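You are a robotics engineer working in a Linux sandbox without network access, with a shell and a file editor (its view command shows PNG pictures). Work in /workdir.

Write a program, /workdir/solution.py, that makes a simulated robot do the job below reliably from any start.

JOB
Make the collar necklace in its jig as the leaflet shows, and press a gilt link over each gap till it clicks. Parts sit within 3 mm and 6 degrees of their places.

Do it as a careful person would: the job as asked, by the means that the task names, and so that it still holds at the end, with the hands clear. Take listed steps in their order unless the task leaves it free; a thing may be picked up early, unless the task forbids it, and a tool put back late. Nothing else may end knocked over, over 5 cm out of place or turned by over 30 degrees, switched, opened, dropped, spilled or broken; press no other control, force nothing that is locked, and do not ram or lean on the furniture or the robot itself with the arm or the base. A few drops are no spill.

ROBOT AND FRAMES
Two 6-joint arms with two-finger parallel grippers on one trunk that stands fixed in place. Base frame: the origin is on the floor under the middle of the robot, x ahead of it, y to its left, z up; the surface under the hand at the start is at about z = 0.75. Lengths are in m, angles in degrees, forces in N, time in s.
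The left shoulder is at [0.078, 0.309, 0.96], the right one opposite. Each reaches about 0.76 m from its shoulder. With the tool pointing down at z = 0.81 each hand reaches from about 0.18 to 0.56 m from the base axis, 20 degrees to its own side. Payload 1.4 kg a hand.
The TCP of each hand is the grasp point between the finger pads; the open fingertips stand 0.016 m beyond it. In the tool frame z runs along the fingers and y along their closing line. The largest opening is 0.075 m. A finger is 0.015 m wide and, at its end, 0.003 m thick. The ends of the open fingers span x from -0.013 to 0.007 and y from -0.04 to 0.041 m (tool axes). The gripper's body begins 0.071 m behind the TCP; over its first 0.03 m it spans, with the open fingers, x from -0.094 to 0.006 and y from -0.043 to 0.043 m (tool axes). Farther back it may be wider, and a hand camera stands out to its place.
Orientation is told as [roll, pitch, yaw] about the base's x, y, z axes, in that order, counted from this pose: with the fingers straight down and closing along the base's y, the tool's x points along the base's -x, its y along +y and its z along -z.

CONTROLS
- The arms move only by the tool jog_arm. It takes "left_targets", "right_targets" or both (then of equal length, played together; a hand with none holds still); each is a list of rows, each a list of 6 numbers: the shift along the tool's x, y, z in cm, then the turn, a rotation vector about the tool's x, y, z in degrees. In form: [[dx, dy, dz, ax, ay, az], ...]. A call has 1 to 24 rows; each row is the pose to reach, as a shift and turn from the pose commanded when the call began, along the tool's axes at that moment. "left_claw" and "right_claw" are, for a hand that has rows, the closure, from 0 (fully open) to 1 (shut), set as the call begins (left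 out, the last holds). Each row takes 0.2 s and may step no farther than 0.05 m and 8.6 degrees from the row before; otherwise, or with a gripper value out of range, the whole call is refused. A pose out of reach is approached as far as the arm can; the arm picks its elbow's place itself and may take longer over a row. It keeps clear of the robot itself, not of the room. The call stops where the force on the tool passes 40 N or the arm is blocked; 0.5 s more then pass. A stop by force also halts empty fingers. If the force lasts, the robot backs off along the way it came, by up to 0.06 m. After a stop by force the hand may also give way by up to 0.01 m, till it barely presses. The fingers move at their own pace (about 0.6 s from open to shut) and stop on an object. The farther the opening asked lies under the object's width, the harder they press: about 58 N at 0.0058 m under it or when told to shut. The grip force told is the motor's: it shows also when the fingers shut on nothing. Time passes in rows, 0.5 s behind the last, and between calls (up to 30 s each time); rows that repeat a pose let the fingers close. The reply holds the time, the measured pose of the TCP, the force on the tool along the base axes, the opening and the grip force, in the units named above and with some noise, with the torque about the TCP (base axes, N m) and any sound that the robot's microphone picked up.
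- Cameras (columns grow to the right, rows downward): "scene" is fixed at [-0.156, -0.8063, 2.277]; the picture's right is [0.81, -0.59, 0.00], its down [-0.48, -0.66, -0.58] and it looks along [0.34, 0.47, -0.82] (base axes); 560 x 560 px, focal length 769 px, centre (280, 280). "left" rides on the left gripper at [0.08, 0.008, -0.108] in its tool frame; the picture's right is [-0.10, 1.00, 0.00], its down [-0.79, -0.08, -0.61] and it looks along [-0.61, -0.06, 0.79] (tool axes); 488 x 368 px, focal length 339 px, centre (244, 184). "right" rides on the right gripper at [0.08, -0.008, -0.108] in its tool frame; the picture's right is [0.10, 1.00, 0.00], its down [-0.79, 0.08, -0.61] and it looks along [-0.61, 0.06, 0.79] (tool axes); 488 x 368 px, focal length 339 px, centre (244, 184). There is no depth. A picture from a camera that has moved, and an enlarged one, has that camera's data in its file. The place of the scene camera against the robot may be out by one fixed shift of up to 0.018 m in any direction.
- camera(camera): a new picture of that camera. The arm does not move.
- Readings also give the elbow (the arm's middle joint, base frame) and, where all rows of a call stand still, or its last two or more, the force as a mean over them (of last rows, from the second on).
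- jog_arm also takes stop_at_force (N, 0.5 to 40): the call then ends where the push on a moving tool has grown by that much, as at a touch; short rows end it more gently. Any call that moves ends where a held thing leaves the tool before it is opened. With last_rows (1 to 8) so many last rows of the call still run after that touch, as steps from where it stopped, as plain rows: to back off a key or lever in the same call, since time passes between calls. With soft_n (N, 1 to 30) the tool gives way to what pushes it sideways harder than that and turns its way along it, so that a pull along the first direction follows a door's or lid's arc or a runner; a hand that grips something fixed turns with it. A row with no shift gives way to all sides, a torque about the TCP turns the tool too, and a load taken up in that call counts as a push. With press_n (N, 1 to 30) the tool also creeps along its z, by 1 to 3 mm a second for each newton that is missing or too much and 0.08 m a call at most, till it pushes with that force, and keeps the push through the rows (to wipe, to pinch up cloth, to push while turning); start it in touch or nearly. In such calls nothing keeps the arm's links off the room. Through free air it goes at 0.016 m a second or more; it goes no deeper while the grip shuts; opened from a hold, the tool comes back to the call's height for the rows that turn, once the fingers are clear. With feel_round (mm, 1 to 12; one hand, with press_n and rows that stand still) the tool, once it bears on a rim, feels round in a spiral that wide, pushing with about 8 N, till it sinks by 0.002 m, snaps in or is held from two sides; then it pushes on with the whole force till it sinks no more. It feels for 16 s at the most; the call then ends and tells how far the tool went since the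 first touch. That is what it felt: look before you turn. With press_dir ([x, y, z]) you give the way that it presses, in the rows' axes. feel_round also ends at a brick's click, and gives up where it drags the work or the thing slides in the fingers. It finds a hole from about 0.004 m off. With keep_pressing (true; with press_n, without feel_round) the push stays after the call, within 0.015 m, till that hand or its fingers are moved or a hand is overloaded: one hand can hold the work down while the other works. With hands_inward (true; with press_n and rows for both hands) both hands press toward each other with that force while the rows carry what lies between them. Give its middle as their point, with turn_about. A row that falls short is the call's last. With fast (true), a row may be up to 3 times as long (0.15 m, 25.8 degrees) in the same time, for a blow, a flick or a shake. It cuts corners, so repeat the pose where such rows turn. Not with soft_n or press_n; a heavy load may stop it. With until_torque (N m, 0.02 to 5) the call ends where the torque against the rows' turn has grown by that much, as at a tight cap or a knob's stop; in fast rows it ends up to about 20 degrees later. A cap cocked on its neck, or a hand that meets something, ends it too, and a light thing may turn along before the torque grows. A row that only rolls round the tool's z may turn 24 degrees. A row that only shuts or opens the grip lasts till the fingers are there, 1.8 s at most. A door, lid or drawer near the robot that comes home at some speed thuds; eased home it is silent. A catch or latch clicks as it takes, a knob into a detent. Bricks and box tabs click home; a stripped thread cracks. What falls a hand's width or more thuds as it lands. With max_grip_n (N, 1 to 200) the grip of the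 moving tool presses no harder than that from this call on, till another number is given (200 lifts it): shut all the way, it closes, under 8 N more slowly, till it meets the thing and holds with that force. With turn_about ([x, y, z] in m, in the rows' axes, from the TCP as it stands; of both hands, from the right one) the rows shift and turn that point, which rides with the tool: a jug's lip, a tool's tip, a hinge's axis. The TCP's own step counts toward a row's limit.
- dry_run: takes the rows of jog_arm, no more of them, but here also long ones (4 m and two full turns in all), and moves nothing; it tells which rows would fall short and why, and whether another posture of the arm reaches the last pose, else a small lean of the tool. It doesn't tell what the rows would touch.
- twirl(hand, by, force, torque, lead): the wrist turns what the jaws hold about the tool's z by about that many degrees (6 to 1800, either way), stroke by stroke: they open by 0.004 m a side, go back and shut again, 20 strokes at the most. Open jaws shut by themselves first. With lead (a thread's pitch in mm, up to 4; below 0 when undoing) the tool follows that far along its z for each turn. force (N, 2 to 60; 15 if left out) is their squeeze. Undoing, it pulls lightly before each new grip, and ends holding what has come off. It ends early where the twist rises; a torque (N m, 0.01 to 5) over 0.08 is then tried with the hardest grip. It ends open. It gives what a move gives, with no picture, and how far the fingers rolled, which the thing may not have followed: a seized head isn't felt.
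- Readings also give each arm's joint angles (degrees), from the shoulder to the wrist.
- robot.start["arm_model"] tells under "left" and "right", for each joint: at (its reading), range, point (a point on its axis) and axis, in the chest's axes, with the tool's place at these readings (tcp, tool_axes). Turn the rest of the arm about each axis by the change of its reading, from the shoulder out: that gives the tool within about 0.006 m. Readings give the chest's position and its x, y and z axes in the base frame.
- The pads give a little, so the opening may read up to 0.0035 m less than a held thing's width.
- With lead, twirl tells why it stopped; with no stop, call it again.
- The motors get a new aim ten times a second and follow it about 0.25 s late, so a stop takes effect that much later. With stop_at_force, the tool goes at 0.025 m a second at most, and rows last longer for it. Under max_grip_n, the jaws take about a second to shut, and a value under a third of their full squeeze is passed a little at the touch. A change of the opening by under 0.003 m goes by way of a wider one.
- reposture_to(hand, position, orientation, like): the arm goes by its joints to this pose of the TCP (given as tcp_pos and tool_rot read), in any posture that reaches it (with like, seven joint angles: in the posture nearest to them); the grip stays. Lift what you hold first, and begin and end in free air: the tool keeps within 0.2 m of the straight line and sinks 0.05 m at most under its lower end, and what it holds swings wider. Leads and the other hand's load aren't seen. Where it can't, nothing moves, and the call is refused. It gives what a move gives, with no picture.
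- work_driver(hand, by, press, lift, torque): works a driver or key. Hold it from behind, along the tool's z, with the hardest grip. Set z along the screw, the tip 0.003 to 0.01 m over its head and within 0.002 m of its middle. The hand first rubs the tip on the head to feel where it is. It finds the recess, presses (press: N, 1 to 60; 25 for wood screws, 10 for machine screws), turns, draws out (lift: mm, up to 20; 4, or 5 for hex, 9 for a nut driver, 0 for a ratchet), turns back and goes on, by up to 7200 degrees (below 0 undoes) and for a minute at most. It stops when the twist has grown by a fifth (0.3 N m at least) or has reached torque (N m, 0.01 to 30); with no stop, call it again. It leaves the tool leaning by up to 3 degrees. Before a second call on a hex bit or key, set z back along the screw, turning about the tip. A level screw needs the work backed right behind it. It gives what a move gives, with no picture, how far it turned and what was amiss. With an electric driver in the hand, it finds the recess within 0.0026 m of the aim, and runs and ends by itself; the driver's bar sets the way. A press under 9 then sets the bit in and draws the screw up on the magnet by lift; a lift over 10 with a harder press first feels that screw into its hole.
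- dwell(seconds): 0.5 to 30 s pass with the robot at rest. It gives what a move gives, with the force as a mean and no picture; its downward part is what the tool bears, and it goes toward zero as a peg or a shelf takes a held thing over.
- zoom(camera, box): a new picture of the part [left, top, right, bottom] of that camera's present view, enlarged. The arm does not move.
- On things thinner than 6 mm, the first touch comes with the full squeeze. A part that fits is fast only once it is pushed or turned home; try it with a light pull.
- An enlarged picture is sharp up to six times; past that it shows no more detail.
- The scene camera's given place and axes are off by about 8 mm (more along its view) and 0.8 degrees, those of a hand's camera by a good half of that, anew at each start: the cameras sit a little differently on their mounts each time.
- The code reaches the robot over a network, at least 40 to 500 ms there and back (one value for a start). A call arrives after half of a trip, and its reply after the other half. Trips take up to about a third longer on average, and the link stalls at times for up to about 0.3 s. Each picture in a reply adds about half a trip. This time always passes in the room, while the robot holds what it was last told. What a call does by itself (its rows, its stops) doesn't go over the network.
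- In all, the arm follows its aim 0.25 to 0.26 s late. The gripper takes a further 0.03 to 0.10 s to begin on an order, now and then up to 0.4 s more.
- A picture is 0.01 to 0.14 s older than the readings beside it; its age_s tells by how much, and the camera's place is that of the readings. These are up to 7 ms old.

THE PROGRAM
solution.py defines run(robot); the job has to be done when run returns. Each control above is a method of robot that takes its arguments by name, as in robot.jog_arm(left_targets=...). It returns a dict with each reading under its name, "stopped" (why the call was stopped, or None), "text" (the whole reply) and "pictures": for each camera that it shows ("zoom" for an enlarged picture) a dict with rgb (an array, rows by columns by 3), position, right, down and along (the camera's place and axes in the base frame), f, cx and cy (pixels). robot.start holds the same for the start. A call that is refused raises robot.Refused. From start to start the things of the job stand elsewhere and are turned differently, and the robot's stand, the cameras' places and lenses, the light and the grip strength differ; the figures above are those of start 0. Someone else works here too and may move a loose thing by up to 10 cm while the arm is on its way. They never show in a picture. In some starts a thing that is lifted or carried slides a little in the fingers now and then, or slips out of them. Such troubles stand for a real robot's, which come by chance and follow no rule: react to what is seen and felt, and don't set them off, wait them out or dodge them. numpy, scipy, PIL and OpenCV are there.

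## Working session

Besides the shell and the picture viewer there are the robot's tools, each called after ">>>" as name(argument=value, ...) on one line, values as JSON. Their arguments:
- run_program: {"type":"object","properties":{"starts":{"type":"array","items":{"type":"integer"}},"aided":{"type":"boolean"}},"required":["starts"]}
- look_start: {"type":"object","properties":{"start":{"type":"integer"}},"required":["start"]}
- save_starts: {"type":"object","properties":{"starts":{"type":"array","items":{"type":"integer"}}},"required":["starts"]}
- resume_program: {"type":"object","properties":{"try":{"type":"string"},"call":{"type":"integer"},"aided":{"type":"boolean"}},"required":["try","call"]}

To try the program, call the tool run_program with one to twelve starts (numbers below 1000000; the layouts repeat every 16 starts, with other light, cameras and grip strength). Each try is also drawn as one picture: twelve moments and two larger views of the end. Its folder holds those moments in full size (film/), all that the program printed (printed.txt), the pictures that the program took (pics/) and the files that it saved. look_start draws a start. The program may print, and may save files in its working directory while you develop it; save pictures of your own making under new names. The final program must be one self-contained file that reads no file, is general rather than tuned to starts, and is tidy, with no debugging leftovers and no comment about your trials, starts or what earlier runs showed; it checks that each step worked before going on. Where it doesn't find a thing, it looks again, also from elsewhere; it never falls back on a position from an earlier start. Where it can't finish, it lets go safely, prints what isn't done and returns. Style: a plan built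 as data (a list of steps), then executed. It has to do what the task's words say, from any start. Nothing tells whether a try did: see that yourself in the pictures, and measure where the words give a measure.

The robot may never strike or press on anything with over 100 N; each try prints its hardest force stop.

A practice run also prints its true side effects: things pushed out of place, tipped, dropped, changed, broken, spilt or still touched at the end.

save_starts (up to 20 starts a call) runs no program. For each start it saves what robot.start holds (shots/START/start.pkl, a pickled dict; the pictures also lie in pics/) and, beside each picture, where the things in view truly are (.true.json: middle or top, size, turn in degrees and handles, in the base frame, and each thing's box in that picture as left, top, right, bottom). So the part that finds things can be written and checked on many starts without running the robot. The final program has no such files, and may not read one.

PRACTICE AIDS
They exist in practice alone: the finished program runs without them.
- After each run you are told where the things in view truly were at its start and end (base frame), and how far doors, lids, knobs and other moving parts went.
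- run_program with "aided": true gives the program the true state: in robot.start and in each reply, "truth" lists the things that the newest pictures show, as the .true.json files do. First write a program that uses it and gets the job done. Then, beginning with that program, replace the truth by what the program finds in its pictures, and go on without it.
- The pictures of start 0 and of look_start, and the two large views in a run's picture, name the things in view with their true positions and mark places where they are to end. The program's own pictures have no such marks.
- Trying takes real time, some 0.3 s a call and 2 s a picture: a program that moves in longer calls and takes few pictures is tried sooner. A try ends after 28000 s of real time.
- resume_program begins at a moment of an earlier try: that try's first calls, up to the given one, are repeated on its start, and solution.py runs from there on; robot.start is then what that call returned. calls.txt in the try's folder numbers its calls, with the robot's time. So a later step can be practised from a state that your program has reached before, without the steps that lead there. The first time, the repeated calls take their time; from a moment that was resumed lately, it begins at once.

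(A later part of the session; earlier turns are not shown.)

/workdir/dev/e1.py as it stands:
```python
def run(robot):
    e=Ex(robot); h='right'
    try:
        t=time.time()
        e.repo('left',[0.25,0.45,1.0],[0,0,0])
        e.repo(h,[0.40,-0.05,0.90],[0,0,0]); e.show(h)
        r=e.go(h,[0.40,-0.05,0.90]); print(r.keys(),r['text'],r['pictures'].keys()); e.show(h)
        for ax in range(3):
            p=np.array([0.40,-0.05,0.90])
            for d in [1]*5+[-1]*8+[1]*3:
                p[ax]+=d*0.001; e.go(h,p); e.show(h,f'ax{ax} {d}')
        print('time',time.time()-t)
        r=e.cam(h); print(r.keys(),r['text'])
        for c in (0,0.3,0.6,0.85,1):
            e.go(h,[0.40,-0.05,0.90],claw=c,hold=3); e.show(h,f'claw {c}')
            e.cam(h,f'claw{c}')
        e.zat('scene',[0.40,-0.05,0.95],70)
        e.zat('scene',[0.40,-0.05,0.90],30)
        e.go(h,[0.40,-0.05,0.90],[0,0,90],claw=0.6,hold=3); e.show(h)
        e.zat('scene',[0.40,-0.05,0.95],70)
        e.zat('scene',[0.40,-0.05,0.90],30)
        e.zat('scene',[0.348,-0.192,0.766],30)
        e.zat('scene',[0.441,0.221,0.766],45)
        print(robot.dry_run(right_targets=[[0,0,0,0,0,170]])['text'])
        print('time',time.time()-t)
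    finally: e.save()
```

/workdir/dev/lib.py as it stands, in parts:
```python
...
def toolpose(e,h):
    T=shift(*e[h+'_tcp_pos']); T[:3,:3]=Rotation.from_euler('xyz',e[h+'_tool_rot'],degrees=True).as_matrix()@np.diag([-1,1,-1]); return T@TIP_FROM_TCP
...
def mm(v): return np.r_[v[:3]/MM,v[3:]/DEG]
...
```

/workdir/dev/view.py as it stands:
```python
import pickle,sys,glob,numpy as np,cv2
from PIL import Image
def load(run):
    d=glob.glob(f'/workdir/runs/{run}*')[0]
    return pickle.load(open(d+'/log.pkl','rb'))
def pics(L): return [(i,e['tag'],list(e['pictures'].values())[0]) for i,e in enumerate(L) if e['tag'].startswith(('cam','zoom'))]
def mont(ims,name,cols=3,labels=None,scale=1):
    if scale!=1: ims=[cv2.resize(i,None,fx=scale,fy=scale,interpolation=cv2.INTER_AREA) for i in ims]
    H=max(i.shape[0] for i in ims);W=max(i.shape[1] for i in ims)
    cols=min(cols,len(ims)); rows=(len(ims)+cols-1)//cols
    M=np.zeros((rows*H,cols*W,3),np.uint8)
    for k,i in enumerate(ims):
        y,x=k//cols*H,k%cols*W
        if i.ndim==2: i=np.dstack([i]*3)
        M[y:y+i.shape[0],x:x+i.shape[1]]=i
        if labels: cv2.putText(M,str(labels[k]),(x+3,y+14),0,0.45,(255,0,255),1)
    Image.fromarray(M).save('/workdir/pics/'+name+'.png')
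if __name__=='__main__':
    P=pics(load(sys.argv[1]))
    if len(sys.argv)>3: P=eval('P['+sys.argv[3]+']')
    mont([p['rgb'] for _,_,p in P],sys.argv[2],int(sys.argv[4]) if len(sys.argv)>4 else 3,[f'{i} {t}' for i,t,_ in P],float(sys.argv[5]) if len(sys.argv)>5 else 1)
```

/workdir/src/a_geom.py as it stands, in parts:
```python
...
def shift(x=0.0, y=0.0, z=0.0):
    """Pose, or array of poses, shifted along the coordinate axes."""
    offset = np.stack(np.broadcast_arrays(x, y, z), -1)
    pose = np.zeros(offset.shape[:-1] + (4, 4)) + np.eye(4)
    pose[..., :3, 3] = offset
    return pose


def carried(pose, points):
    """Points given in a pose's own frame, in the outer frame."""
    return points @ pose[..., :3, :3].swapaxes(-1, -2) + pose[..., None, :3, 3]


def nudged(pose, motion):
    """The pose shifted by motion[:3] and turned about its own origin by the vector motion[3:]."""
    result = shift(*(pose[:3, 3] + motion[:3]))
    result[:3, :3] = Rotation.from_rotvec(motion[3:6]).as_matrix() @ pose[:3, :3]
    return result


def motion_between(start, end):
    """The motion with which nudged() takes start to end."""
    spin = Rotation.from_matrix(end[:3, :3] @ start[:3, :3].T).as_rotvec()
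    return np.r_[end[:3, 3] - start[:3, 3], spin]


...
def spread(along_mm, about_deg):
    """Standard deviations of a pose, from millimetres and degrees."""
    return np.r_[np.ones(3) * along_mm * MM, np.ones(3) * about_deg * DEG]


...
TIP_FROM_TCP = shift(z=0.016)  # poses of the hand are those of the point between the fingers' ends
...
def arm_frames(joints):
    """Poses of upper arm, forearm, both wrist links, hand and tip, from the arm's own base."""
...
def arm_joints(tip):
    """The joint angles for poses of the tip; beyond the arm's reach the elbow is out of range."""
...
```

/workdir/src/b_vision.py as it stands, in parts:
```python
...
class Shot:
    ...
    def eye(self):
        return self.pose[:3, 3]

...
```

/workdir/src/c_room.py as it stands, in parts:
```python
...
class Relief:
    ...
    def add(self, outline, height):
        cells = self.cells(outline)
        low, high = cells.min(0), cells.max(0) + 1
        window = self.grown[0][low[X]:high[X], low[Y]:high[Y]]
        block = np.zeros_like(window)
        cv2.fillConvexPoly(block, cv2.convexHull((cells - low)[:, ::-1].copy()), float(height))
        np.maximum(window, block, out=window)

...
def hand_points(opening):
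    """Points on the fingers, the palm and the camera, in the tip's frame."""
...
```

```bash
cd /workdir/dev; python3 - <<'E'
from lib import *
L=load('012_start18')
C=toolpose(L['start'],'right')@inv(TIP_FROM_TCP)
E=[]
for i,(n,k,r) in enumerate(L['calls']):
    if 'right_targets' in k:
        C0=C; C=C@nudged(np.eye(4),np.array(k['right_targets'][-1])*spread(10,1)); M=toolpose(r,'right')@inv(TIP_FROM_TCP)
        if i>53: E.append(mm(motion_between(C53,M@inv(C)@C53)))
        if i==53:
            for j in (-4,-3,-2,-1): print('row',j,mm(motion_between(M,C0@nudged(np.eye(4),np.array(k['right_targets'][j])*spread(10,1)))))
            C=C53=M; q=arm_joints(inv(shift(.06,-.3,.96))@M@TIP_FROM_TCP); P=carried(M@TIP_FROM_TCP,hand_points(0)); print(P[[0,-9,-8,-7,-6,-5,-4,-3,-2,-1]]*1000); print([ (shift(.06,-.3,.96)@f)[:3,3]*1000 for f in arm_frames(q)])
print(np.mean(E,0),np.std(E,0))
import glob,re
S=set()
for f in glob.glob('../runs/00[3-9]*/log.pkl'):
    for e in pickle.load(open(f,'rb')):
        for l in e['text'].split('\n'):
            if re.search('reach|commanded|stop',l): S.add(re.sub(r'[\d.]+','#',l)[:330])
print(*list(S)[:12],sep='\n')
E
```

```text
row -4 [ 2.69 18.08 -4.14  1.78  4.62 -9.13]
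row -3 [ 0.8   4.17 -1.43  0.08  1.18 -2.45]
row -2 [ 0.72 -4.77 -0.05 -1.04 -1.2   1.96]
row -1 [ 1.01 -9.11  0.51 -1.6  -2.41  4.15]
[[ 156.97 -195.76  962.26]
 [  88.14 -274.77 1028.09]
 [  67.85 -251.79 1018.91]
 [  47.57 -228.81 1009.73]
 [  53.75 -304.11 1030.66]
 [  33.46 -281.13 1021.48]
 [  13.17 -258.14 1012.3 ]
 [  33.22 -317.53 1042.43]
 [  12.93 -294.55 1033.25]
 [  -7.36 -271.57 1024.07]]
[array([  64.61, -280.54,  960.  ]), array([  24.71, -448.99, 1159.32]), array([  81.84, -207.79, 1206.  ]), array([  86.2 , -189.42, 1134.5 ]), array([  86.2 , -189.42, 1134.5 ]), array([ 153.77, -199.53,  959.86])]
[ 25.34 -28.14 -26.52 -15.51  -6.95  27.75] [8.35 9.49 8.69 5.14 2.38 9.49]
stopped in row # (left hand): the force on the tool passed its limit at # N (the readings are from after the stop); the commanded pose is now the measured one
left hand out of reach, approached as far as the arm can: row # (row #: joint # at its end (# is at the shoulder); short by # m and # degrees)
stops so far: #, the hardest at # N
left hand out of reach, approached as far as the arm can: row # (row #: the arm can't take that pose from this posture; short by # m and # degrees)
right hand out of reach, approached as far as the arm can: row # (row #: joint # at its end (# is at the shoulder); short by # m and # degrees)
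```

```bash
cd /workdir && ls && wc -l src/* && cat build.sh && cat src/a_geom.py
```

```text
__pycache__
build.sh
dev
pics
runs
shots
solution.py
src
start0
  266 src/a_geom.py
  263 src/b_vision.py
   97 src/c_room.py
  207 src/d_arm.py
   99 src/e_bench.py
   37 src/z_dev.py
  969 total
#!/bin/bash
# build.sh [experiment.py]  -> dev build ; build.sh final -> clean
cd /workdir
if [ "$1" = final ]; then cat src/[a-y]_*.py | grep -v '^ *note(' > solution.py
else { cat src/[a-y]_*.py; echo "main = globals().get('run')"; cat src/z_dev.py $@; } > solution.py; fi
python3 -m py_compile solution.py && wc -l solution.py
"""Makes the collar necklace in its jig: nine plaques into their pockets, nine links over the gaps.

All work is planned in the work frame: the base frame's height, but with its origin under the jig's
middle and the big pocket toward -x. Each arm learns where it stands in that frame from pictures of
the jig. Poses are 4 x 4 matrices, lengths are metres and angles are radians.
"""
import itertools
from collections import namedtuple

import cv2
import numpy as np
from numpy.linalg import inv, norm
from scipy.optimize import least_squares
from scipy.spatial.transform import Rotation

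MM, DEG = 0.001, np.pi / 180
X, Y, Z = 0, 1, 2

# ---------------------------------------------------------------------------------------- the plan

Step = namedtuple('Step', 'action kind bearing', defaults=(None, None))

# The leaflet's order. Bearings are degrees round the jig's middle; the big pocket is at 180.
PLAN = [
    Step('calibrate'),
    Step('lay', 'white', 180),
    Step('lay', 'red', 140), Step('lay', 'red', -140),
    Step('lay', 'green', 100), Step('lay', 'green', -100),
    Step('lay', 'blue', 60), Step('lay', 'blue', -60),
    Step('lay', 'yellow', 20), Step('lay', 'yellow', -20),
    *(Step('join', 'link', gap) for gap in (160, 120, 80, 40, 0, -40, -80, -120, -160)),
]


class Setback(Exception):
    """An action did not turn out as meant; the step may be tried again."""


# ---------------------------------------------------------------------------------------- geometry

def turn(axis, angle):
    """Pose, or array of poses, turned about a coordinate axis."""
    angle = np.asarray(angle, float)
    pose = np.zeros(angle.shape + (4, 4)) + np.eye(4)
    i, j = (axis + 1) % 3, (axis + 2) % 3
    pose[..., i, i] = pose[..., j, j] = np.cos(angle)
    pose[..., j, i], pose[..., i, j] = np.sin(angle), -np.sin(angle)
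    return pose


def shift(x=0.0, y=0.0, z=0.0):
    """Pose, or array of poses, shifted along the coordinate axes."""
    offset = np.stack(np.broadcast_arrays(x, y, z), -1)
    pose = np.zeros(offset.shape[:-1] + (4, 4)) + np.eye(4)
    pose[..., :3, 3] = offset
    return pose


def carried(pose, points):
    """Points given in a pose's own frame, in the outer frame."""
    return points @ pose[..., :3, :3].swapaxes(-1, -2) + pose[..., None, :3, 3]


def nudged(pose, motion):
    """The pose shifted by motion[:3] and turned about its own origin by the vector motion[3:]."""
    result = shift(*(pose[:3, 3] + motion[:3]))
    result[:3, :3] = Rotation.from_rotvec(motion[3:6]).as_matrix() @ pose[:3, :3]
    return result


def motion_between(start, end):
    """The motion with which nudged() takes start to end."""
    spin = Rotation.from_matrix(end[:3, :3] @ start[:3, :3].T).as_rotvec()
    return np.r_[end[:3, 3] - start[:3, 3], spin]


def unit(vectors):
    return vectors / np.maximum(norm(vectors, axis=-1, keepdims=True), 1e-12)


def ramp(value, zero, one):
    return np.clip((value - zero) / (one - zero), 0, 1)


def grid(*axes):
    """Every combination of the given values, as one flat array for each axis."""
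    return [a.ravel() for a in np.meshgrid(*axes, indexing='ij')]


def spread(along_mm, about_deg):
    """Standard deviations of a pose, from millimetres and degrees."""
    return np.r_[np.ones(3) * along_mm * MM, np.ones(3) * about_deg * DEG]


def mirrored(half_mm):
    half = np.array(half_mm) * MM
    return np.r_[half, half[::-1] * [-1, 1]]


def rectangle(x0, x1, y0, y1):
    return np.array([[x0, y0], [x1, y0], [x1, y1], [x0, y1]])


def circle(radius, count=12):
    angle = np.arange(count) * 2 * np.pi / count
    return radius * np.c_[np.cos(angle), np.sin(angle)]


def widened(outline, margin):
    """A convex, anticlockwise outline with all its edges moved outward."""
    normal = unit(np.roll(outline, -1, 0) - outline)[:, ::-1] * [1, -1]
    before = np.roll(normal, 1, 0)
    return outline + margin * (normal + before) / (1 + (normal * before).sum(1))[:, None]


def level(outline, z):
    return np.c_[outline, np.full(len(outline), z)]


def along_edges(corners, pitch):
    """Points spread over the edges of a closed polygon, and the edge's direction at each."""
    edges = np.roll(corners, -1, 0) - corners
    ends = np.cumsum(norm(edges, axis=1))
    run = np.arange(pitch / 2, ends[-1], pitch)
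    index = np.searchsorted(ends, run)
    direction = unit(edges)[index]
    return (corners + edges)[index] - direction * (ends[index] - run)[:, None], direction


# ----------------------------------------------------------------------------------------- the kit

TABLE_Z, BOARD_Z, RAIL_Z, JIG_Z = 0.750, 0.758, 0.768, 0.770
JIG_RADIUS, RING_RADIUS = 0.126, 0.0618
PLAY, RIM_WIDTH, RIM_HEIGHT = 0.9 * MM, 2.3 * MM, 2.8 * MM
PLAQUE_HEIGHT = 10.8 * MM
HOLE_ACROSS, HOLE_OUT = 16.25 * MM, 13.2 * MM
LINK_SIZE, PEG_LENGTH, PEG_SPAN = np.array([29, 12, 9]) * MM, 8 * MM, 21.2 * MM
SLOT_XS, SLOT_YS = (-0.03, 0.03, 0.09), (-0.325, -0.155)
SMALL_OUTLINE = mirrored([(18.8, 0), (29.8, 29.9), (25.8, 33.95)])
BIG_OUTLINE = mirrored([(18.8, 0), (29.8, 29.9), (27, 46.7), (14.1, 56.8)])

# solids: convex point sets; top: corners of the sharp-edged top face, if there is one.
Shape = namedtuple('Shape', 'solids top size')


def plaque_shape(outline):
    """A plaque about its middle: y points away from the jig's middle, z out of the painted face."""
    size = np.r_[np.ptp(outline, axis=0), PLAQUE_HEIGHT]
    top = level(outline - [0, size[Y] / 2], PLAQUE_HEIGHT / 2)
    return Shape([np.r_[top, top * [1, 1, -1]]], top, size)


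def link_shape():
    """A link about the middle of its bar: x runs along the bar, the pegs point to -z."""
    rounding = 2.5 * MM
    ways = unit(np.array(grid(*[(-1, -0.5, -0.01, 0.01, 0.5, 1)] * 3)).T)
    bar = np.sign(ways) * (LINK_SIZE / 2 - rounding) + ways * rounding
    peg = np.vstack([level(circle(radius * MM), -LINK_SIZE[Z] / 2 - part * PEG_LENGTH)
                     for radius, part in ((1.8, 0), (2.0, 0.6), (0.6, 1))])
    return Shape([bar, peg + [PEG_SPAN / 2, 0, 0], peg - [PEG_SPAN / 2, 0, 0]], None, LINK_SIZE)


PAINTS = ('red', 'green', 'blue', 'yellow')
SHAPES = dict.fromkeys(PAINTS, plaque_shape(SMALL_OUTLINE))
SHAPES.update(white=plaque_shape(BIG_OUTLINE), link=link_shape())
POCKETS = {step.bearing: step.kind for step in PLAN if step.action == 'lay'}


def seat_of(kind, bearing):
    """Where a part belongs."""
    if kind == 'link':
        radius = (RING_RADIUS + HOLE_OUT) * np.cos(20 * DEG) + HOLE_ACROSS * np.sin(20 * DEG)
        height = PLAQUE_HEIGHT + LINK_SIZE[Z] / 2
    else:
        radius, height = RING_RADIUS + SHAPES[kind].size[Y] / 2, PLAQUE_HEIGHT / 2
    return turn(Z, (bearing - 90) * DEG) @ shift(0, radius, JIG_Z + height)


def pocket_outline(bearing):
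    kind = POCKETS[bearing]
    return carried(seat_of(kind, bearing), SHAPES[kind].top)[:, :2]


def rim_sections():
    """Cross sections of the pockets' rims over the jig's floor, and the rim's direction at each."""
    sections, directions = [], []
    for bearing in POCKETS:
        outline = level(pocket_outline(bearing), 0)
        for index, (a, b) in enumerate(zip(outline, np.roll(outline, -1, 0))):
            if index == len(outline) - 2 or norm(b - a) < 0.01:
                continue
            out = np.cross(unit(b - a), [0, 0, 1])
            width = RIM_WIDTH if index else 2 * (-a @ out - PLAY)  # the rim between neighbours fills the gap
            for part in np.linspace(0.15, 0.85, int(norm(b - a) / 0.005)):
                sections.append([a + (b - a) * part + out * (PLAY + across) + [0, 0, up]
                                 for across in (0, width) for up in (0, RIM_HEIGHT)])
                directions.append(unit(b - a))
    return np.array(sections), np.array(directions)


RIMS, RIM_DIRECTIONS = rim_sections()
JIG = shift(z=JIG_Z)


# --------------------------------------------------------------------------------------- the robot

UPPER_ARM, FOREARM, FOREARM_BEND, WRIST_LINK, SHOULDER_OUT = 0.264, 0.25224, 13.76 * DEG, 0.07395, 0.02
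TIP_FROM_TCP = shift(z=0.016)  # poses of the hand are those of the point between the fingers' ends
TIP_FROM_WRIST = shift(0.044, 0, 0.1823)
JOINT_LOW = np.array([-135, -60, 27, -82, -80, -114]) * DEG
JOINT_HIGH = np.array([135, 112, 165, 82, 80, 114]) * DEG
WIDEST = 0.075

# Sections of a finger in mm: height over its end, back edge, front edge, thickness.
FINGER = np.array([(0, -5.5, 6, 2.2), (25, -30.5, 6, 7.2), (48, -55, 6, 15.5), (65, -96, 6, 22),
                   (87, -96, 6, 24)]) * MM


def arm_frames(joints):
    """Poses of upper arm, forearm, both wrist links, hand and tip, from the arm's own base."""
    q = np.moveaxis(joints, -1, 0)
    upper = turn(Z, q[0]) @ shift(SHOULDER_OUT) @ turn(Y, q[1])
    fore = upper @ shift(z=UPPER_ARM) @ turn(Y, q[2])
    pitch = fore @ shift(-FOREARM * np.sin(FOREARM_BEND), 0, FOREARM * np.cos(FOREARM_BEND)) @ turn(Y, q[3])
    wrist = pitch @ shift(z=WRIST_LINK) @ turn(X, q[4])
    hand = wrist @ turn(Z, q[5])
    return upper, fore, pitch, wrist, hand, hand @ TIP_FROM_WRIST


def arm_joints(tip):
    """The joint angles for poses of the tip; beyond the arm's reach the elbow is out of range."""
    x, y, z = np.moveaxis((tip @ inv(TIP_FROM_WRIST))[..., :3, 3], -1, 0)
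    swing = np.arctan2(y, x)
    local = turn(Z, -swing) @ tip
    pitch = np.arctan2(local[..., 0, 2], local[..., 2, 2]) % (2 * np.pi)
    side = -np.arcsin(local[..., 1, 2].clip(-1, 1))
    rest = turn(X, -side) @ turn(Y, -pitch) @ local
    out, up = np.hypot(x, y) - SHOULDER_OUT - WRIST_LINK * np.sin(pitch), z - WRIST_LINK * np.cos(pitch)
    cosine = ((out ** 2 + up ** 2 - UPPER_ARM ** 2 - FOREARM ** 2) / (2 * UPPER_ARM * FOREARM)).clip(-1, 1)
    bend = np.arccos(cosine)
    lift = np.arctan2(out, up) - np.arctan2(FOREARM * np.sin(bend), UPPER_ARM + FOREARM * cosine)
    elbow = bend + FOREARM_BEND
    roll = np.arctan2(rest[..., 1, 0], rest[..., 0, 0])
    return np.stack([swing, lift, elbow, pitch - lift - elbow, side, roll], -1)


def gravity_torques(joints):
    """Roughly what the arm's own weight puts on each joint but the first, in N m."""
    frames = arm_frames(joints)[:5]
    masses = ((1.47, (0, 0, 0.13)), (1.0, (-0.03, 0, 0.12)), (0.47, (0, 0, 0.06)), (0.4, (0, 0, 0)),
              (0.9, (0.009, 0, 0.071)))
    centres = [(mass, (frame @ shift(*centre))[..., :3, 3]) for frame, (mass, centre) in zip(frames, masses)]
    torques = []
    for index, (frame, axis) in enumerate(zip(frames, (Y, Y, Y, X, Z))):
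        moment = sum(mass * (centre - frame[..., :3, 3]) for mass, centre in centres[index:])
        torques.append((np.cross(moment, [0, 0, -9.81]) * frame[..., :3, axis]).sum(-1))
    return np.stack(torques, -1)


def finger_solids(opening, pieces=len(FINGER) - 1):
    """Convex pieces of both fingers, from their ends up."""
    return [np.array([(x, side * (opening / 2 + 0.2 * MM + y), -up) for up, back, front, thick in FINGER[i:i + 2]
                      for x in (back, front) for y in (0, thick)])
            for side in (-1, 1) for i in range(pieces)]
```

```bash
cd /workdir && cat src/b_vision.py src/c_room.py
```

```text
# ------------------------------------------------------------------------------------------ seeing

class Shot:
    """A hand camera's picture; pose has x to the picture's right, y down it and z along the view."""

    def __init__(self, picture, tip, mount, opening, balance):
        self.rgb = cv2.GaussianBlur(np.float32(picture['rgb'] * balance), (0, 0), 0.6)
        self.focal, self.centre = picture['f'], np.array([picture['cx'], picture['cy']]) - 0.5
        self.tip, self.pose, self.opening = tip, tip @ mount, opening
        self.free = np.ones(self.rgb.shape[:2], np.float32)
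        palm = np.array(grid((-0.02, 0.008), (-0.06, 0.06), (-0.085, -0.1))).T
        for solid in finger_solids(opening) + [palm]:
            self.blank(carried(tip, solid))

    def blank(self, solid):
        """Marks what a convex solid covers as not to be looked at."""
        corners = cv2.convexHull(self.project(solid).clip(-1e4, 1e4).round().astype(np.int32))
        cv2.fillConvexPoly(self.free, corners, 0)
        cv2.polylines(self.free, [corners], True, 0, int(self.focal / 110) + 1)

    @property
    def eye(self):
        return self.pose[:3, 3]

    def project(self, points):
        seen = (points - self.eye) @ self.pose[:3, :3]
        return seen[..., :2] / np.maximum(seen[..., 2:], MM) * self.focal + self.centre

    def ground(self, pixels, height):
        """Where the rays through pixels meet a level plane."""
        rays = (pixels - self.centre) / self.focal @ self.pose[:3, :2].T + self.pose[:3, 2]
        return self.eye + rays * (height - self.eye[Z]) / np.minimum(rays[..., 2:], -0.01)

    def scale(self, point):
        """Pixels a metre, at a point's distance."""
        return self.focal / max((point - self.eye) @ self.pose[:3, 2], 0.05)

    def across(self, points, directions):
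        """Unit vectors in the picture at right angles to edges through the points."""
        return unit(self.project(points + MM * directions) - self.project(points))[:, ::-1] * [1, -1]

    def sight_planes(self, pixels, normals):
        """Normals of the planes through the camera and through lines in the picture."""
        lean = (normals * (self.centre - pixels)).sum(1) / self.focal
        return unit(np.c_[normals, lean]) @ self.pose[:3, :3].T


def sample(image, pixels):
    pixels = np.float32(pixels)
    return cv2.remap(image, pixels[..., 0], pixels[..., 1], cv2.INTER_LINEAR)


def brightness(rgb):
    return np.log(rgb.mean(-1) + 12)


def likeness(kind, rgb):
    """How much colours look like those of a kind of thing, from 0 to 1."""
    hue, saturation, value = np.moveaxis(cv2.cvtColor(rgb, cv2.COLOR_RGB2HSV), -1, 0)
    saturation = saturation * value / (value + 8)
    if kind == 'white':
        return ramp(rgb.min(-1), 95, 150) * ramp(saturation, 0.26, 0.14)
    if kind == 'finger':
        return ramp(value, 170, 110) * ramp(rgb[..., 0] - rgb[..., 2], 45, 20)
    if kind == 'link':
        saturation = (rgb[..., 1] - rgb[..., 2]) / (rgb[..., 1] + 8)
    middle, width, pale, full = {
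        'red': (5, 14, 0.3, 0.5), 'green': (135, 28, 0.2, 0.4), 'blue': (238, 16, 0.25, 0.45),
        'yellow': (57, 12, 0.28, 0.48), 'link': (50, 17, 0.28, 0.46), 'wood': (35, 20, 0.1, 0.2)}[kind]
    return ramp(abs((hue - middle + 180) % 360 - 180), width + 7, width) * ramp(saturation, pale, full)


def surface_likeness(kind, rgb):
    """As likeness(), but a plaque's paint may also be paled by a sheen."""
    if kind not in PAINTS:
        return likeness(kind, rgb)
    sheen = (rgb.min(-1, keepdims=True) - 90).clip(0) * (0.5 if kind == 'yellow' else 1)
    paled = np.maximum(likeness(kind, rgb - sheen), likeness('white', rgb) * (1 - likeness('wood', rgb)))
    return np.maximum(likeness(kind, rgb), paled)


def peak(scores, offsets):
    """For each row of scores: the offset of its highest value, between samples, and that value."""
    rows, best = np.arange(len(scores)), scores.argmax(1)
    inner = best.clip(1, len(offsets) - 2)
    before, top, after = (scores[rows, inner + k] for k in (-1, 0, 1))
    between = ((after - before) / np.maximum(4 * top - 2 * before - 2 * after, 1e-6)).clip(-0.5, 0.5)
    return offsets[inner] + between * (offsets[1] - offsets[0]), top * (best == inner)


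# points: on the model, in its own frame; planes: where the picture shows them; support: 0 to 1.
Edges = namedtuple('Edges', 'points planes support')
NO_EDGES = Edges(np.zeros((0, 3)), np.zeros((0, 3)), np.zeros(0))
# matched: how many of the model's edge points the pictures bear out, of so many in sight.
Fit = namedtuple('Fit', 'pose matched in_sight stiffness')


def rim_edges(shot, pose, reach, hidden=None):
    """Finds the dark bands of the jig's rims within reach of where a pose of the jig puts them."""
    world = carried(pose, RIMS)
    pixels, normals = shot.project(world), shot.across(world[:, 0], RIM_DIRECTIONS @ pose[:3, :3].T)
    extent, rows = (pixels * normals[:, None]).sum(2), np.arange(len(RIMS))
    first, last = extent.argmin(1), extent.argmax(1)
    scale = shot.scale(pose[:3, 3])
    span, side = max(reach * scale, 2), max(0.7 * MM * scale, 0.8)
    offsets, step = np.arange(-span, span + 0.1, 0.5), normals[:, None]
    falls, usable = [], 1
    for corner, out in ((first, -side * step), (last, side * step)):
        line = pixels[rows, corner][:, None] + offsets[:, None] * step
        falls.append((brightness(sample(shot.rgb, line + out)) - brightness(sample(shot.rgb, line - out))).clip(0))
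        usable = usable * likeness('wood', sample(shot.rgb, line + 2.5 * out)) * sample(shot.free, line)
    offset, strength = peak(2 * np.sqrt(falls[0] * falls[1]) * usable, offsets)
    middle = (pixels[rows, first] + pixels[rows, last]) / 2
    keep = sample(shot.free, middle[None])[0] > 0.99
    if hidden:
        keep &= ~hidden(world.mean(1), shot.eye)
    planes = shot.sight_planes(middle + offset[:, None] * normals, normals)
    return Edges((RIMS[rows, first] + RIMS[rows, last])[keep] / 2, planes[keep], ramp(strength, 0.08, 0.2)[keep])


def outline_probes(shot, shape, pose):
    """Points on a shape's outline and top edges, their outward ways in the picture, and which are creases."""
    solids = [carried(pose, solid) for solid in shape.solids]
    loops = [solid[cv2.convexHull(np.float32(shot.project(solid)), returnPoints=False)[:, 0]] for solid in solids]
    borders = [np.float32(shot.project(loop)) for loop in loops]
    probes = []
    for loop in loops + ([] if shape.top is None else [carried(pose, shape.top)]):
        crease = len(probes) == len(loops)
        points, directions = along_edges(loop, 1.5 * MM)
        pixels, normals = shot.project(points), shot.across(points, directions)
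        normals *= np.sign(((pixels - pixels.mean(0)) * normals).sum(1))[:, None]
        beyond = pixels + normals * 0.8 * MM * shot.scale(points[0])
        inside = np.array([any(cv2.pointPolygonTest(border, tuple(p), False) > 0 for border in borders)
                           for p in beyond])
        probes.append(np.c_[points, normals, inside][inside == crease])
    probes = np.vstack(probes)
    return probes[:, :3], probes[:, 3:5], probes[:, 5] > 0


def outline_edges(shot, pose, reach, kind, shape, hidden=None):
    """Finds the edges of a thing within reach of where a pose of it puts them."""
    points, normals, crease = outline_probes(shot, shape, pose)
    pixels, scale = shot.project(points), shot.scale(pose[:3, 3])
    keep = sample(shot.free, pixels[None])[0] > 0.99
    if hidden:
        keep &= ~hidden(points, shot.eye)
    if not keep.any():
        return NO_EDGES
    points, pixels, normals, crease = points[keep], pixels[keep], normals[keep], crease[keep]
    span, side = max(reach * scale, 1.5), max(0.7 * MM * scale, 1.5)
    offsets, out = np.arange(-span, span + 0.1, 0.5), normals[:, None]
    line = pixels[:, None] + offsets[:, None] * out
    inner, outer = (sample(shot.rgb, line + way * out) for way in (-0.9, 0.9))
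    within, without = (sum(surface_likeness(kind, sample(shot.rgb, line + way * k * side * out)) for k in (1, 2)) / 2
                       for way in (-1, 1))
    contrast = norm(inner - outer, axis=2) / (norm(inner + outer, axis=2).mean(1, keepdims=True) / 2 + 30)
    fitting = np.where(crease[:, None], within * (inner.sum(2) > outer.sum(2)), ramp(within - without, 0.05, 0.5))
    scores = contrast * fitting * (sample(shot.free, line + side * out) > 0.99)
    offset, strength = peak(scores * (1 - 0.5 * (offsets / span) ** 2), offsets)
    planes = shot.sight_planes(pixels + offset[:, None] * normals, normals)
    return Edges(carried(inv(pose), points), planes, ramp(strength, 0.03, 0.1))


def refine(guess, doubt, shots, find_edges, reaches_mm, prior=None):
    """Moves a pose until its model's edges lie on those in the shots; doubt weighs the prior pose."""
    pose, prior = guess, guess if prior is None else prior
    for reach in np.array(reaches_mm) * MM:
        found = [find_edges(shot, pose, reach) for shot in shots]
        points, planes, support = (np.concatenate(column) for column in zip(*found))
        wanted = np.concatenate([edges.planes @ shot.eye for edges, shot in zip(found, shots)])
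        for _ in range(3):
            world = carried(pose, points)
            miss = wanted - (planes * world).sum(1)
            slopes = np.c_[planes, np.cross(world - pose[:3, 3], planes)]
            weight = support / (1 + (2 * miss / reach) ** 2) ** 2 / (0.3 * MM + reach / 4) ** 2
            stiffness = slopes.T @ (slopes * weight[:, None]) + np.diag(doubt ** -2)
            pull = slopes.T @ (weight * miss) + motion_between(pose, prior) / doubt ** 2
            pose = nudged(pose, np.linalg.solve(stiffness, pull))
    return Fit(pose, (support * ramp(abs(miss), reach, reach / 3)).sum(), len(points), stiffness)


def fit_part(kind, guess, doubt, shots, reaches_mm=(5, 4, 3, 2, 1.3, 1), hidden=None, prior=None):
    def find_edges(shot, pose, reach):
        return outline_edges(shot, pose, reach, kind, SHAPES[kind], hidden)
    return refine(guess, doubt, shots, find_edges, reaches_mm, prior)


def search_jig(shot, near, radius, yaws):
    """Seeks the rims' pattern round a pose, allowing for a camera that is some degrees off."""
    cell, half = 3 * MM, 44
    size = int(0.012 * shot.scale(near[:3, 3])) | 1
    dark = cv2.morphologyEx(brightness(shot.rgb), cv2.MORPH_BLACKHAT, np.ones((size, size), np.uint8))
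    wood = cv2.erode(cv2.blur(likeness('wood', shot.rgb), (5, 5)), np.ones((5, 5), np.uint8))
    dark = cv2.GaussianBlur(dark.clip(0, 0.5) * wood * shot.free, (0, 0), 2)
    patterns = []
    for yaw in yaws:
        pattern = np.zeros((2 * half + 1,) * 2, np.float32)
        spots = (carried(turn(Z, yaw), RIMS.mean(1)) / cell).round().astype(int) + half
        pattern[spots[:, X], spots[:, Y]] = 1
        patterns.append(cv2.GaussianBlur(pattern, (0, 0), 1) - cv2.GaussianBlur(pattern, (0, 0), 3))
    ticks = np.arange(-radius - half * cell, radius + half * cell, cell)
    plane = level(np.array(grid(ticks, ticks)).T, 0).reshape(len(ticks), len(ticks), 3)
    best, best_pose = -np.inf, near
    for rise, roll, pitch in itertools.product((-0.02, 0, 0.02), *[np.array([-6, -2, 2, 6]) * DEG] * 2):
        pose = near @ shift(z=rise) @ turn(X, roll) @ turn(Y, pitch)
        flat = sample(dark, shot.project(carried(pose, plane)))
        for yaw, pattern in zip(yaws, patterns):
            _, score, _, (column, row) = cv2.minMaxLoc(cv2.matchTemplate(flat, pattern, cv2.TM_CCORR))
            if score > best:
                best, best_pose = score, pose @ shift(ticks[row + half], ticks[column + half]) @ turn(Z, yaw)
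    return refine(best_pose, spread(30, 10), [shot], rim_edges, (10, 8, 6, 4, 2.5, 1.5, 1.2))


def resting_ways(kind):
    """The ways a part can lie on a level surface: for each, its poses at all yaws."""
    if kind != 'link':
        return [turn(Z, np.arange(0, 360, 10) * DEG) @ shift(z=PLAQUE_HEIGHT / 2)]
    return [turn(Z, np.arange(0, span, 12) * DEG) @ shift(z=height) @ turn(X, roll * DEG)
            for roll, span, height in ((0, 180, LINK_SIZE[Z] / 2 + PEG_LENGTH), (90, 180, LINK_SIZE[Y] / 2),
                                       (-90, 180, LINK_SIZE[Y] / 2), (180, 180, LINK_SIZE[Z] / 2))]


def best_overlay(kind, poses, shots, radius):
    """Of poses that differ in yaw only, the one whose outline covers the kind's colour best, shifted there."""
    shape, middle = SHAPES[kind], poses[0, :3, 3]
    ticks = np.arange(-radius, radius + 1e-6, 1.5 * MM)
    rises = np.arange(-9, 13, 3) * MM if len(shots) > 1 else [0]
    moves = np.array(grid(ticks, ticks, rises)).T
    scores = np.zeros((len(poses), len(moves))) - abs(moves[:, Z]) / MM
    half = int(norm(shape.size) / 2 / MM) + 8
    for shot in shots:
        cell, centre = shot.scale(middle) * MM, shot.project(middle)
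        spots = ((shot.project(middle + moves) - centre) / cell).round().astype(int)
        reach = abs(spots).max()
        pixels = centre + cell * np.dstack(np.meshgrid(*[np.arange(-reach - half, reach + half + 1)] * 2))
        evidence = (likeness(kind, sample(shot.rgb, pixels)) - 0.4) * sample(shot.free, pixels)
        for score, pose in zip(scores, poses):
            mask = np.zeros((2 * half + 1,) * 2, np.float32)
            for solid in [shape.top] if kind == 'white' else shape.solids:
                corners = (shot.project(carried(pose, solid)) - centre) / cell + half
                cv2.fillConvexPoly(mask, cv2.convexHull(corners.round().astype(np.int32)), 1)
            mask -= 0.3 * cv2.dilate(mask, np.ones((7, 7), np.uint8))
            match = cv2.matchTemplate(np.float32(evidence), mask, cv2.TM_CCORR)
            score += match[spots[:, 1] + reach, spots[:, 0] + reach]
    which, move = np.unravel_index(scores.argmax(), scores.shape)
    return shift(*moves[move]) @ poses[which]


def merit(fit):
    return fit.matched - 0.5 * fit.in_sight


def recognise(kind, spot, shots, hidden, radius=0.012):
    """The pose of a part that lies near a spot of a surface, whichever way up."""
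    doubt = spread(8, 10) if len(shots) > 1 else spread(np.array([8, 8, 1]), np.array([2, 2, 10]))
    guesses = [best_overlay(kind, shift(*spot) @ poses, shots, radius) for poses in resting_ways(kind)]
    best = max((fit_part(kind, guess, doubt, shots, hidden=hidden) for guess in guesses), key=merit)
    if len(shots) > 1 and best.matched < 0.85 * best.in_sight:  # it may lean on something
        leaning = [nudged(best.pose, np.r_[0, 0, 0, way, 0]) for way in circle(14 * DEG, 4)]
        best = max([best] + [fit_part(kind, guess, doubt, shots, hidden=hidden) for guess in leaning], key=merit)
    return best


# --------------------------------------------------------------------------------------- obstacles

class Relief:
    """The height of everything on the table, in cells of a millimetre."""
    CORNER, CELLS = np.array([-0.7, -0.85]), (1150, 1700)

    def __init__(self, heights):
        self.grown = {0: heights}

    @classmethod
    def of_bench(cls, robot_place):
        heights = np.full(cls.CELLS, TABLE_Z, np.float32)
        relief = cls(heights)
        relief.add(rectangle(-0.175, 0.135, -0.37, 0.37), BOARD_Z)
        relief.add(circle(JIG_RADIUS, 60), JIG_Z)
        for quarter in range(4):
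            stop = carried(turn(Z, quarter * np.pi / 2), level(rectangle(0.127, 0.135, -0.02, 0.02), 0))
            relief.add(stop[:, :2], RAIL_Z)
        for x, side in itertools.product(SLOT_XS, (-1, 1)):
            relief.add(rectangle(x + side * 0.003, x + side * 0.009, *SLOT_YS), RAIL_Z)
        for bearing in POCKETS:
            rim = cls.cells(widened(pocket_outline(bearing), PLAY + RIM_WIDTH / 2))
            cv2.polylines(heights, [rim[:, ::-1].copy()], True, JIG_Z + RIM_HEIGHT)
        relief.add(rectangle(0.192, 0.45, -0.85, 0.85), 0.795)  # other people's things lie behind the board
        relief.add(rectangle(0.245, 0.45, -0.85, 0.85), 0.87)
        for side, start in ((1, 0.44), (-1, 0.55)):
            relief.add(rectangle(-0.25, 0.45, side * start, side * 0.85), 0.82)
        for x in np.arange(0.137, 0.29, 0.002):  # the leaflet leans back
            relief.add(rectangle(x, 0.3, -0.185, 0.245), 0.765 + (x - 0.137) * 1.7)
        plate = carried(robot_place, level(rectangle(-0.2, 0.155, -0.5, 0.5), 0))
        relief.add(plate[:, :2], 0.905)
        return relief

    @classmethod
    def cells(cls, points):
        return ((points[..., :2] - cls.CORNER) / MM).round().clip(0, np.array(cls.CELLS) - 1).astype(np.int32)

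    def add(self, outline, height):
        cells = self.cells(outline)
        low, high = cells.min(0), cells.max(0) + 1
        window = self.grown[0][low[X]:high[X], low[Y]:high[Y]]
        block = np.zeros_like(window)
        cv2.fillConvexPoly(block, cv2.convexHull((cells - low)[:, ::-1].copy()), float(height))
        np.maximum(window, block, out=window)

    def with_parts(self, parts):
        relief = Relief(self.grown[0].copy())
        for part in parts:
            for solid in SHAPES[part.kind].solids:
                points = carried(part.pose, solid)
                relief.add(points[:, :2], points[:, Z].max())
        return relief

    def height(self, points, margin_mm=0):
        """The highest thing within a margin of the points' places."""
        if margin_mm not in self.grown:
            disc = cv2.getStructuringElement(cv2.MORPH_ELLIPSE, (2 * margin_mm + 1,) * 2)
            self.grown[margin_mm] = cv2.dilate(self.grown[0], disc)
        cells = self.cells(points)
        return self.grown[margin_mm][cells[..., X], cells[..., Y]]

    def gap(self, points, margin_mm=0):
        return points[..., Z] - self.height(points, margin_mm)

    def hides(self, points, eye):
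        """Which points cannot be seen from the eye."""
        path = points[:, None] + unit(eye - points)[:, None] * np.arange(1, 40)[:, None] * MM
        return (self.gap(path) < -1.2 * MM).any(1)


def hand_points(opening):
    """Points on the fingers, the palm and the camera, in the tip's frame."""
    ups = np.array([0, 3, 6, 10, 14, 19, 25, 36, 48, 65, 87]) * MM
    backs, fronts, thicks = (np.interp(ups, FINGER[:, 0], FINGER[:, k]) for k in (1, 2, 3))
    fingers = [(x, side * (opening / 2 + y), -up) for up, back, front, thick in zip(ups, backs, fronts, thicks)
               for x in np.linspace(back, front, 3) for y in (0, max(thick, 3 * MM)) for side in (-1, 1)]
    camera = [(x, y, -up) for x, up in ((0.06, 0.1), (0.099, 0.123), (0.115, 0.145)) for y in (-0.032, 0, 0.032)]
    return np.array(fingers + camera)


def arm_points(joints):
    """Points round the forearm and the wrist, from the arm's own base."""
    _, fore, pitch, wrist, _, _ = arm_frames(joints)
    ring = level(circle(0.04, 8), 0)
    round_fore = np.vstack([ring + [-0.03, 0, z] for z in (0.12, 0.18, 0.24)])
    round_pitch = np.vstack([ring[:, [0, 2, 1]] + [0, y, 0] for y in (-0.04, 0.04)])
    round_wrist = np.vstack([ring + [0, 0, 0.08], ring + [0, 0, 0.04]]
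                            + [ring[:, [2, 0, 1]] + [x, 0, 0] for x in (-0.095, -0.05, 0.035)])
    return np.concatenate([carried(fore, round_fore), carried(pitch, round_pitch), carried(wrist, round_wrist)], -2)


def hand_gap(relief, tips, opening, margin_mm):
    """How far the hand is from touching anything; points far from the tip are granted less."""
    points = hand_points(opening)
    return (relief.gap(carried(tips, points), margin_mm) - 0.035 * norm(points[:, [X, Z]], axis=1)).min(-1)
```

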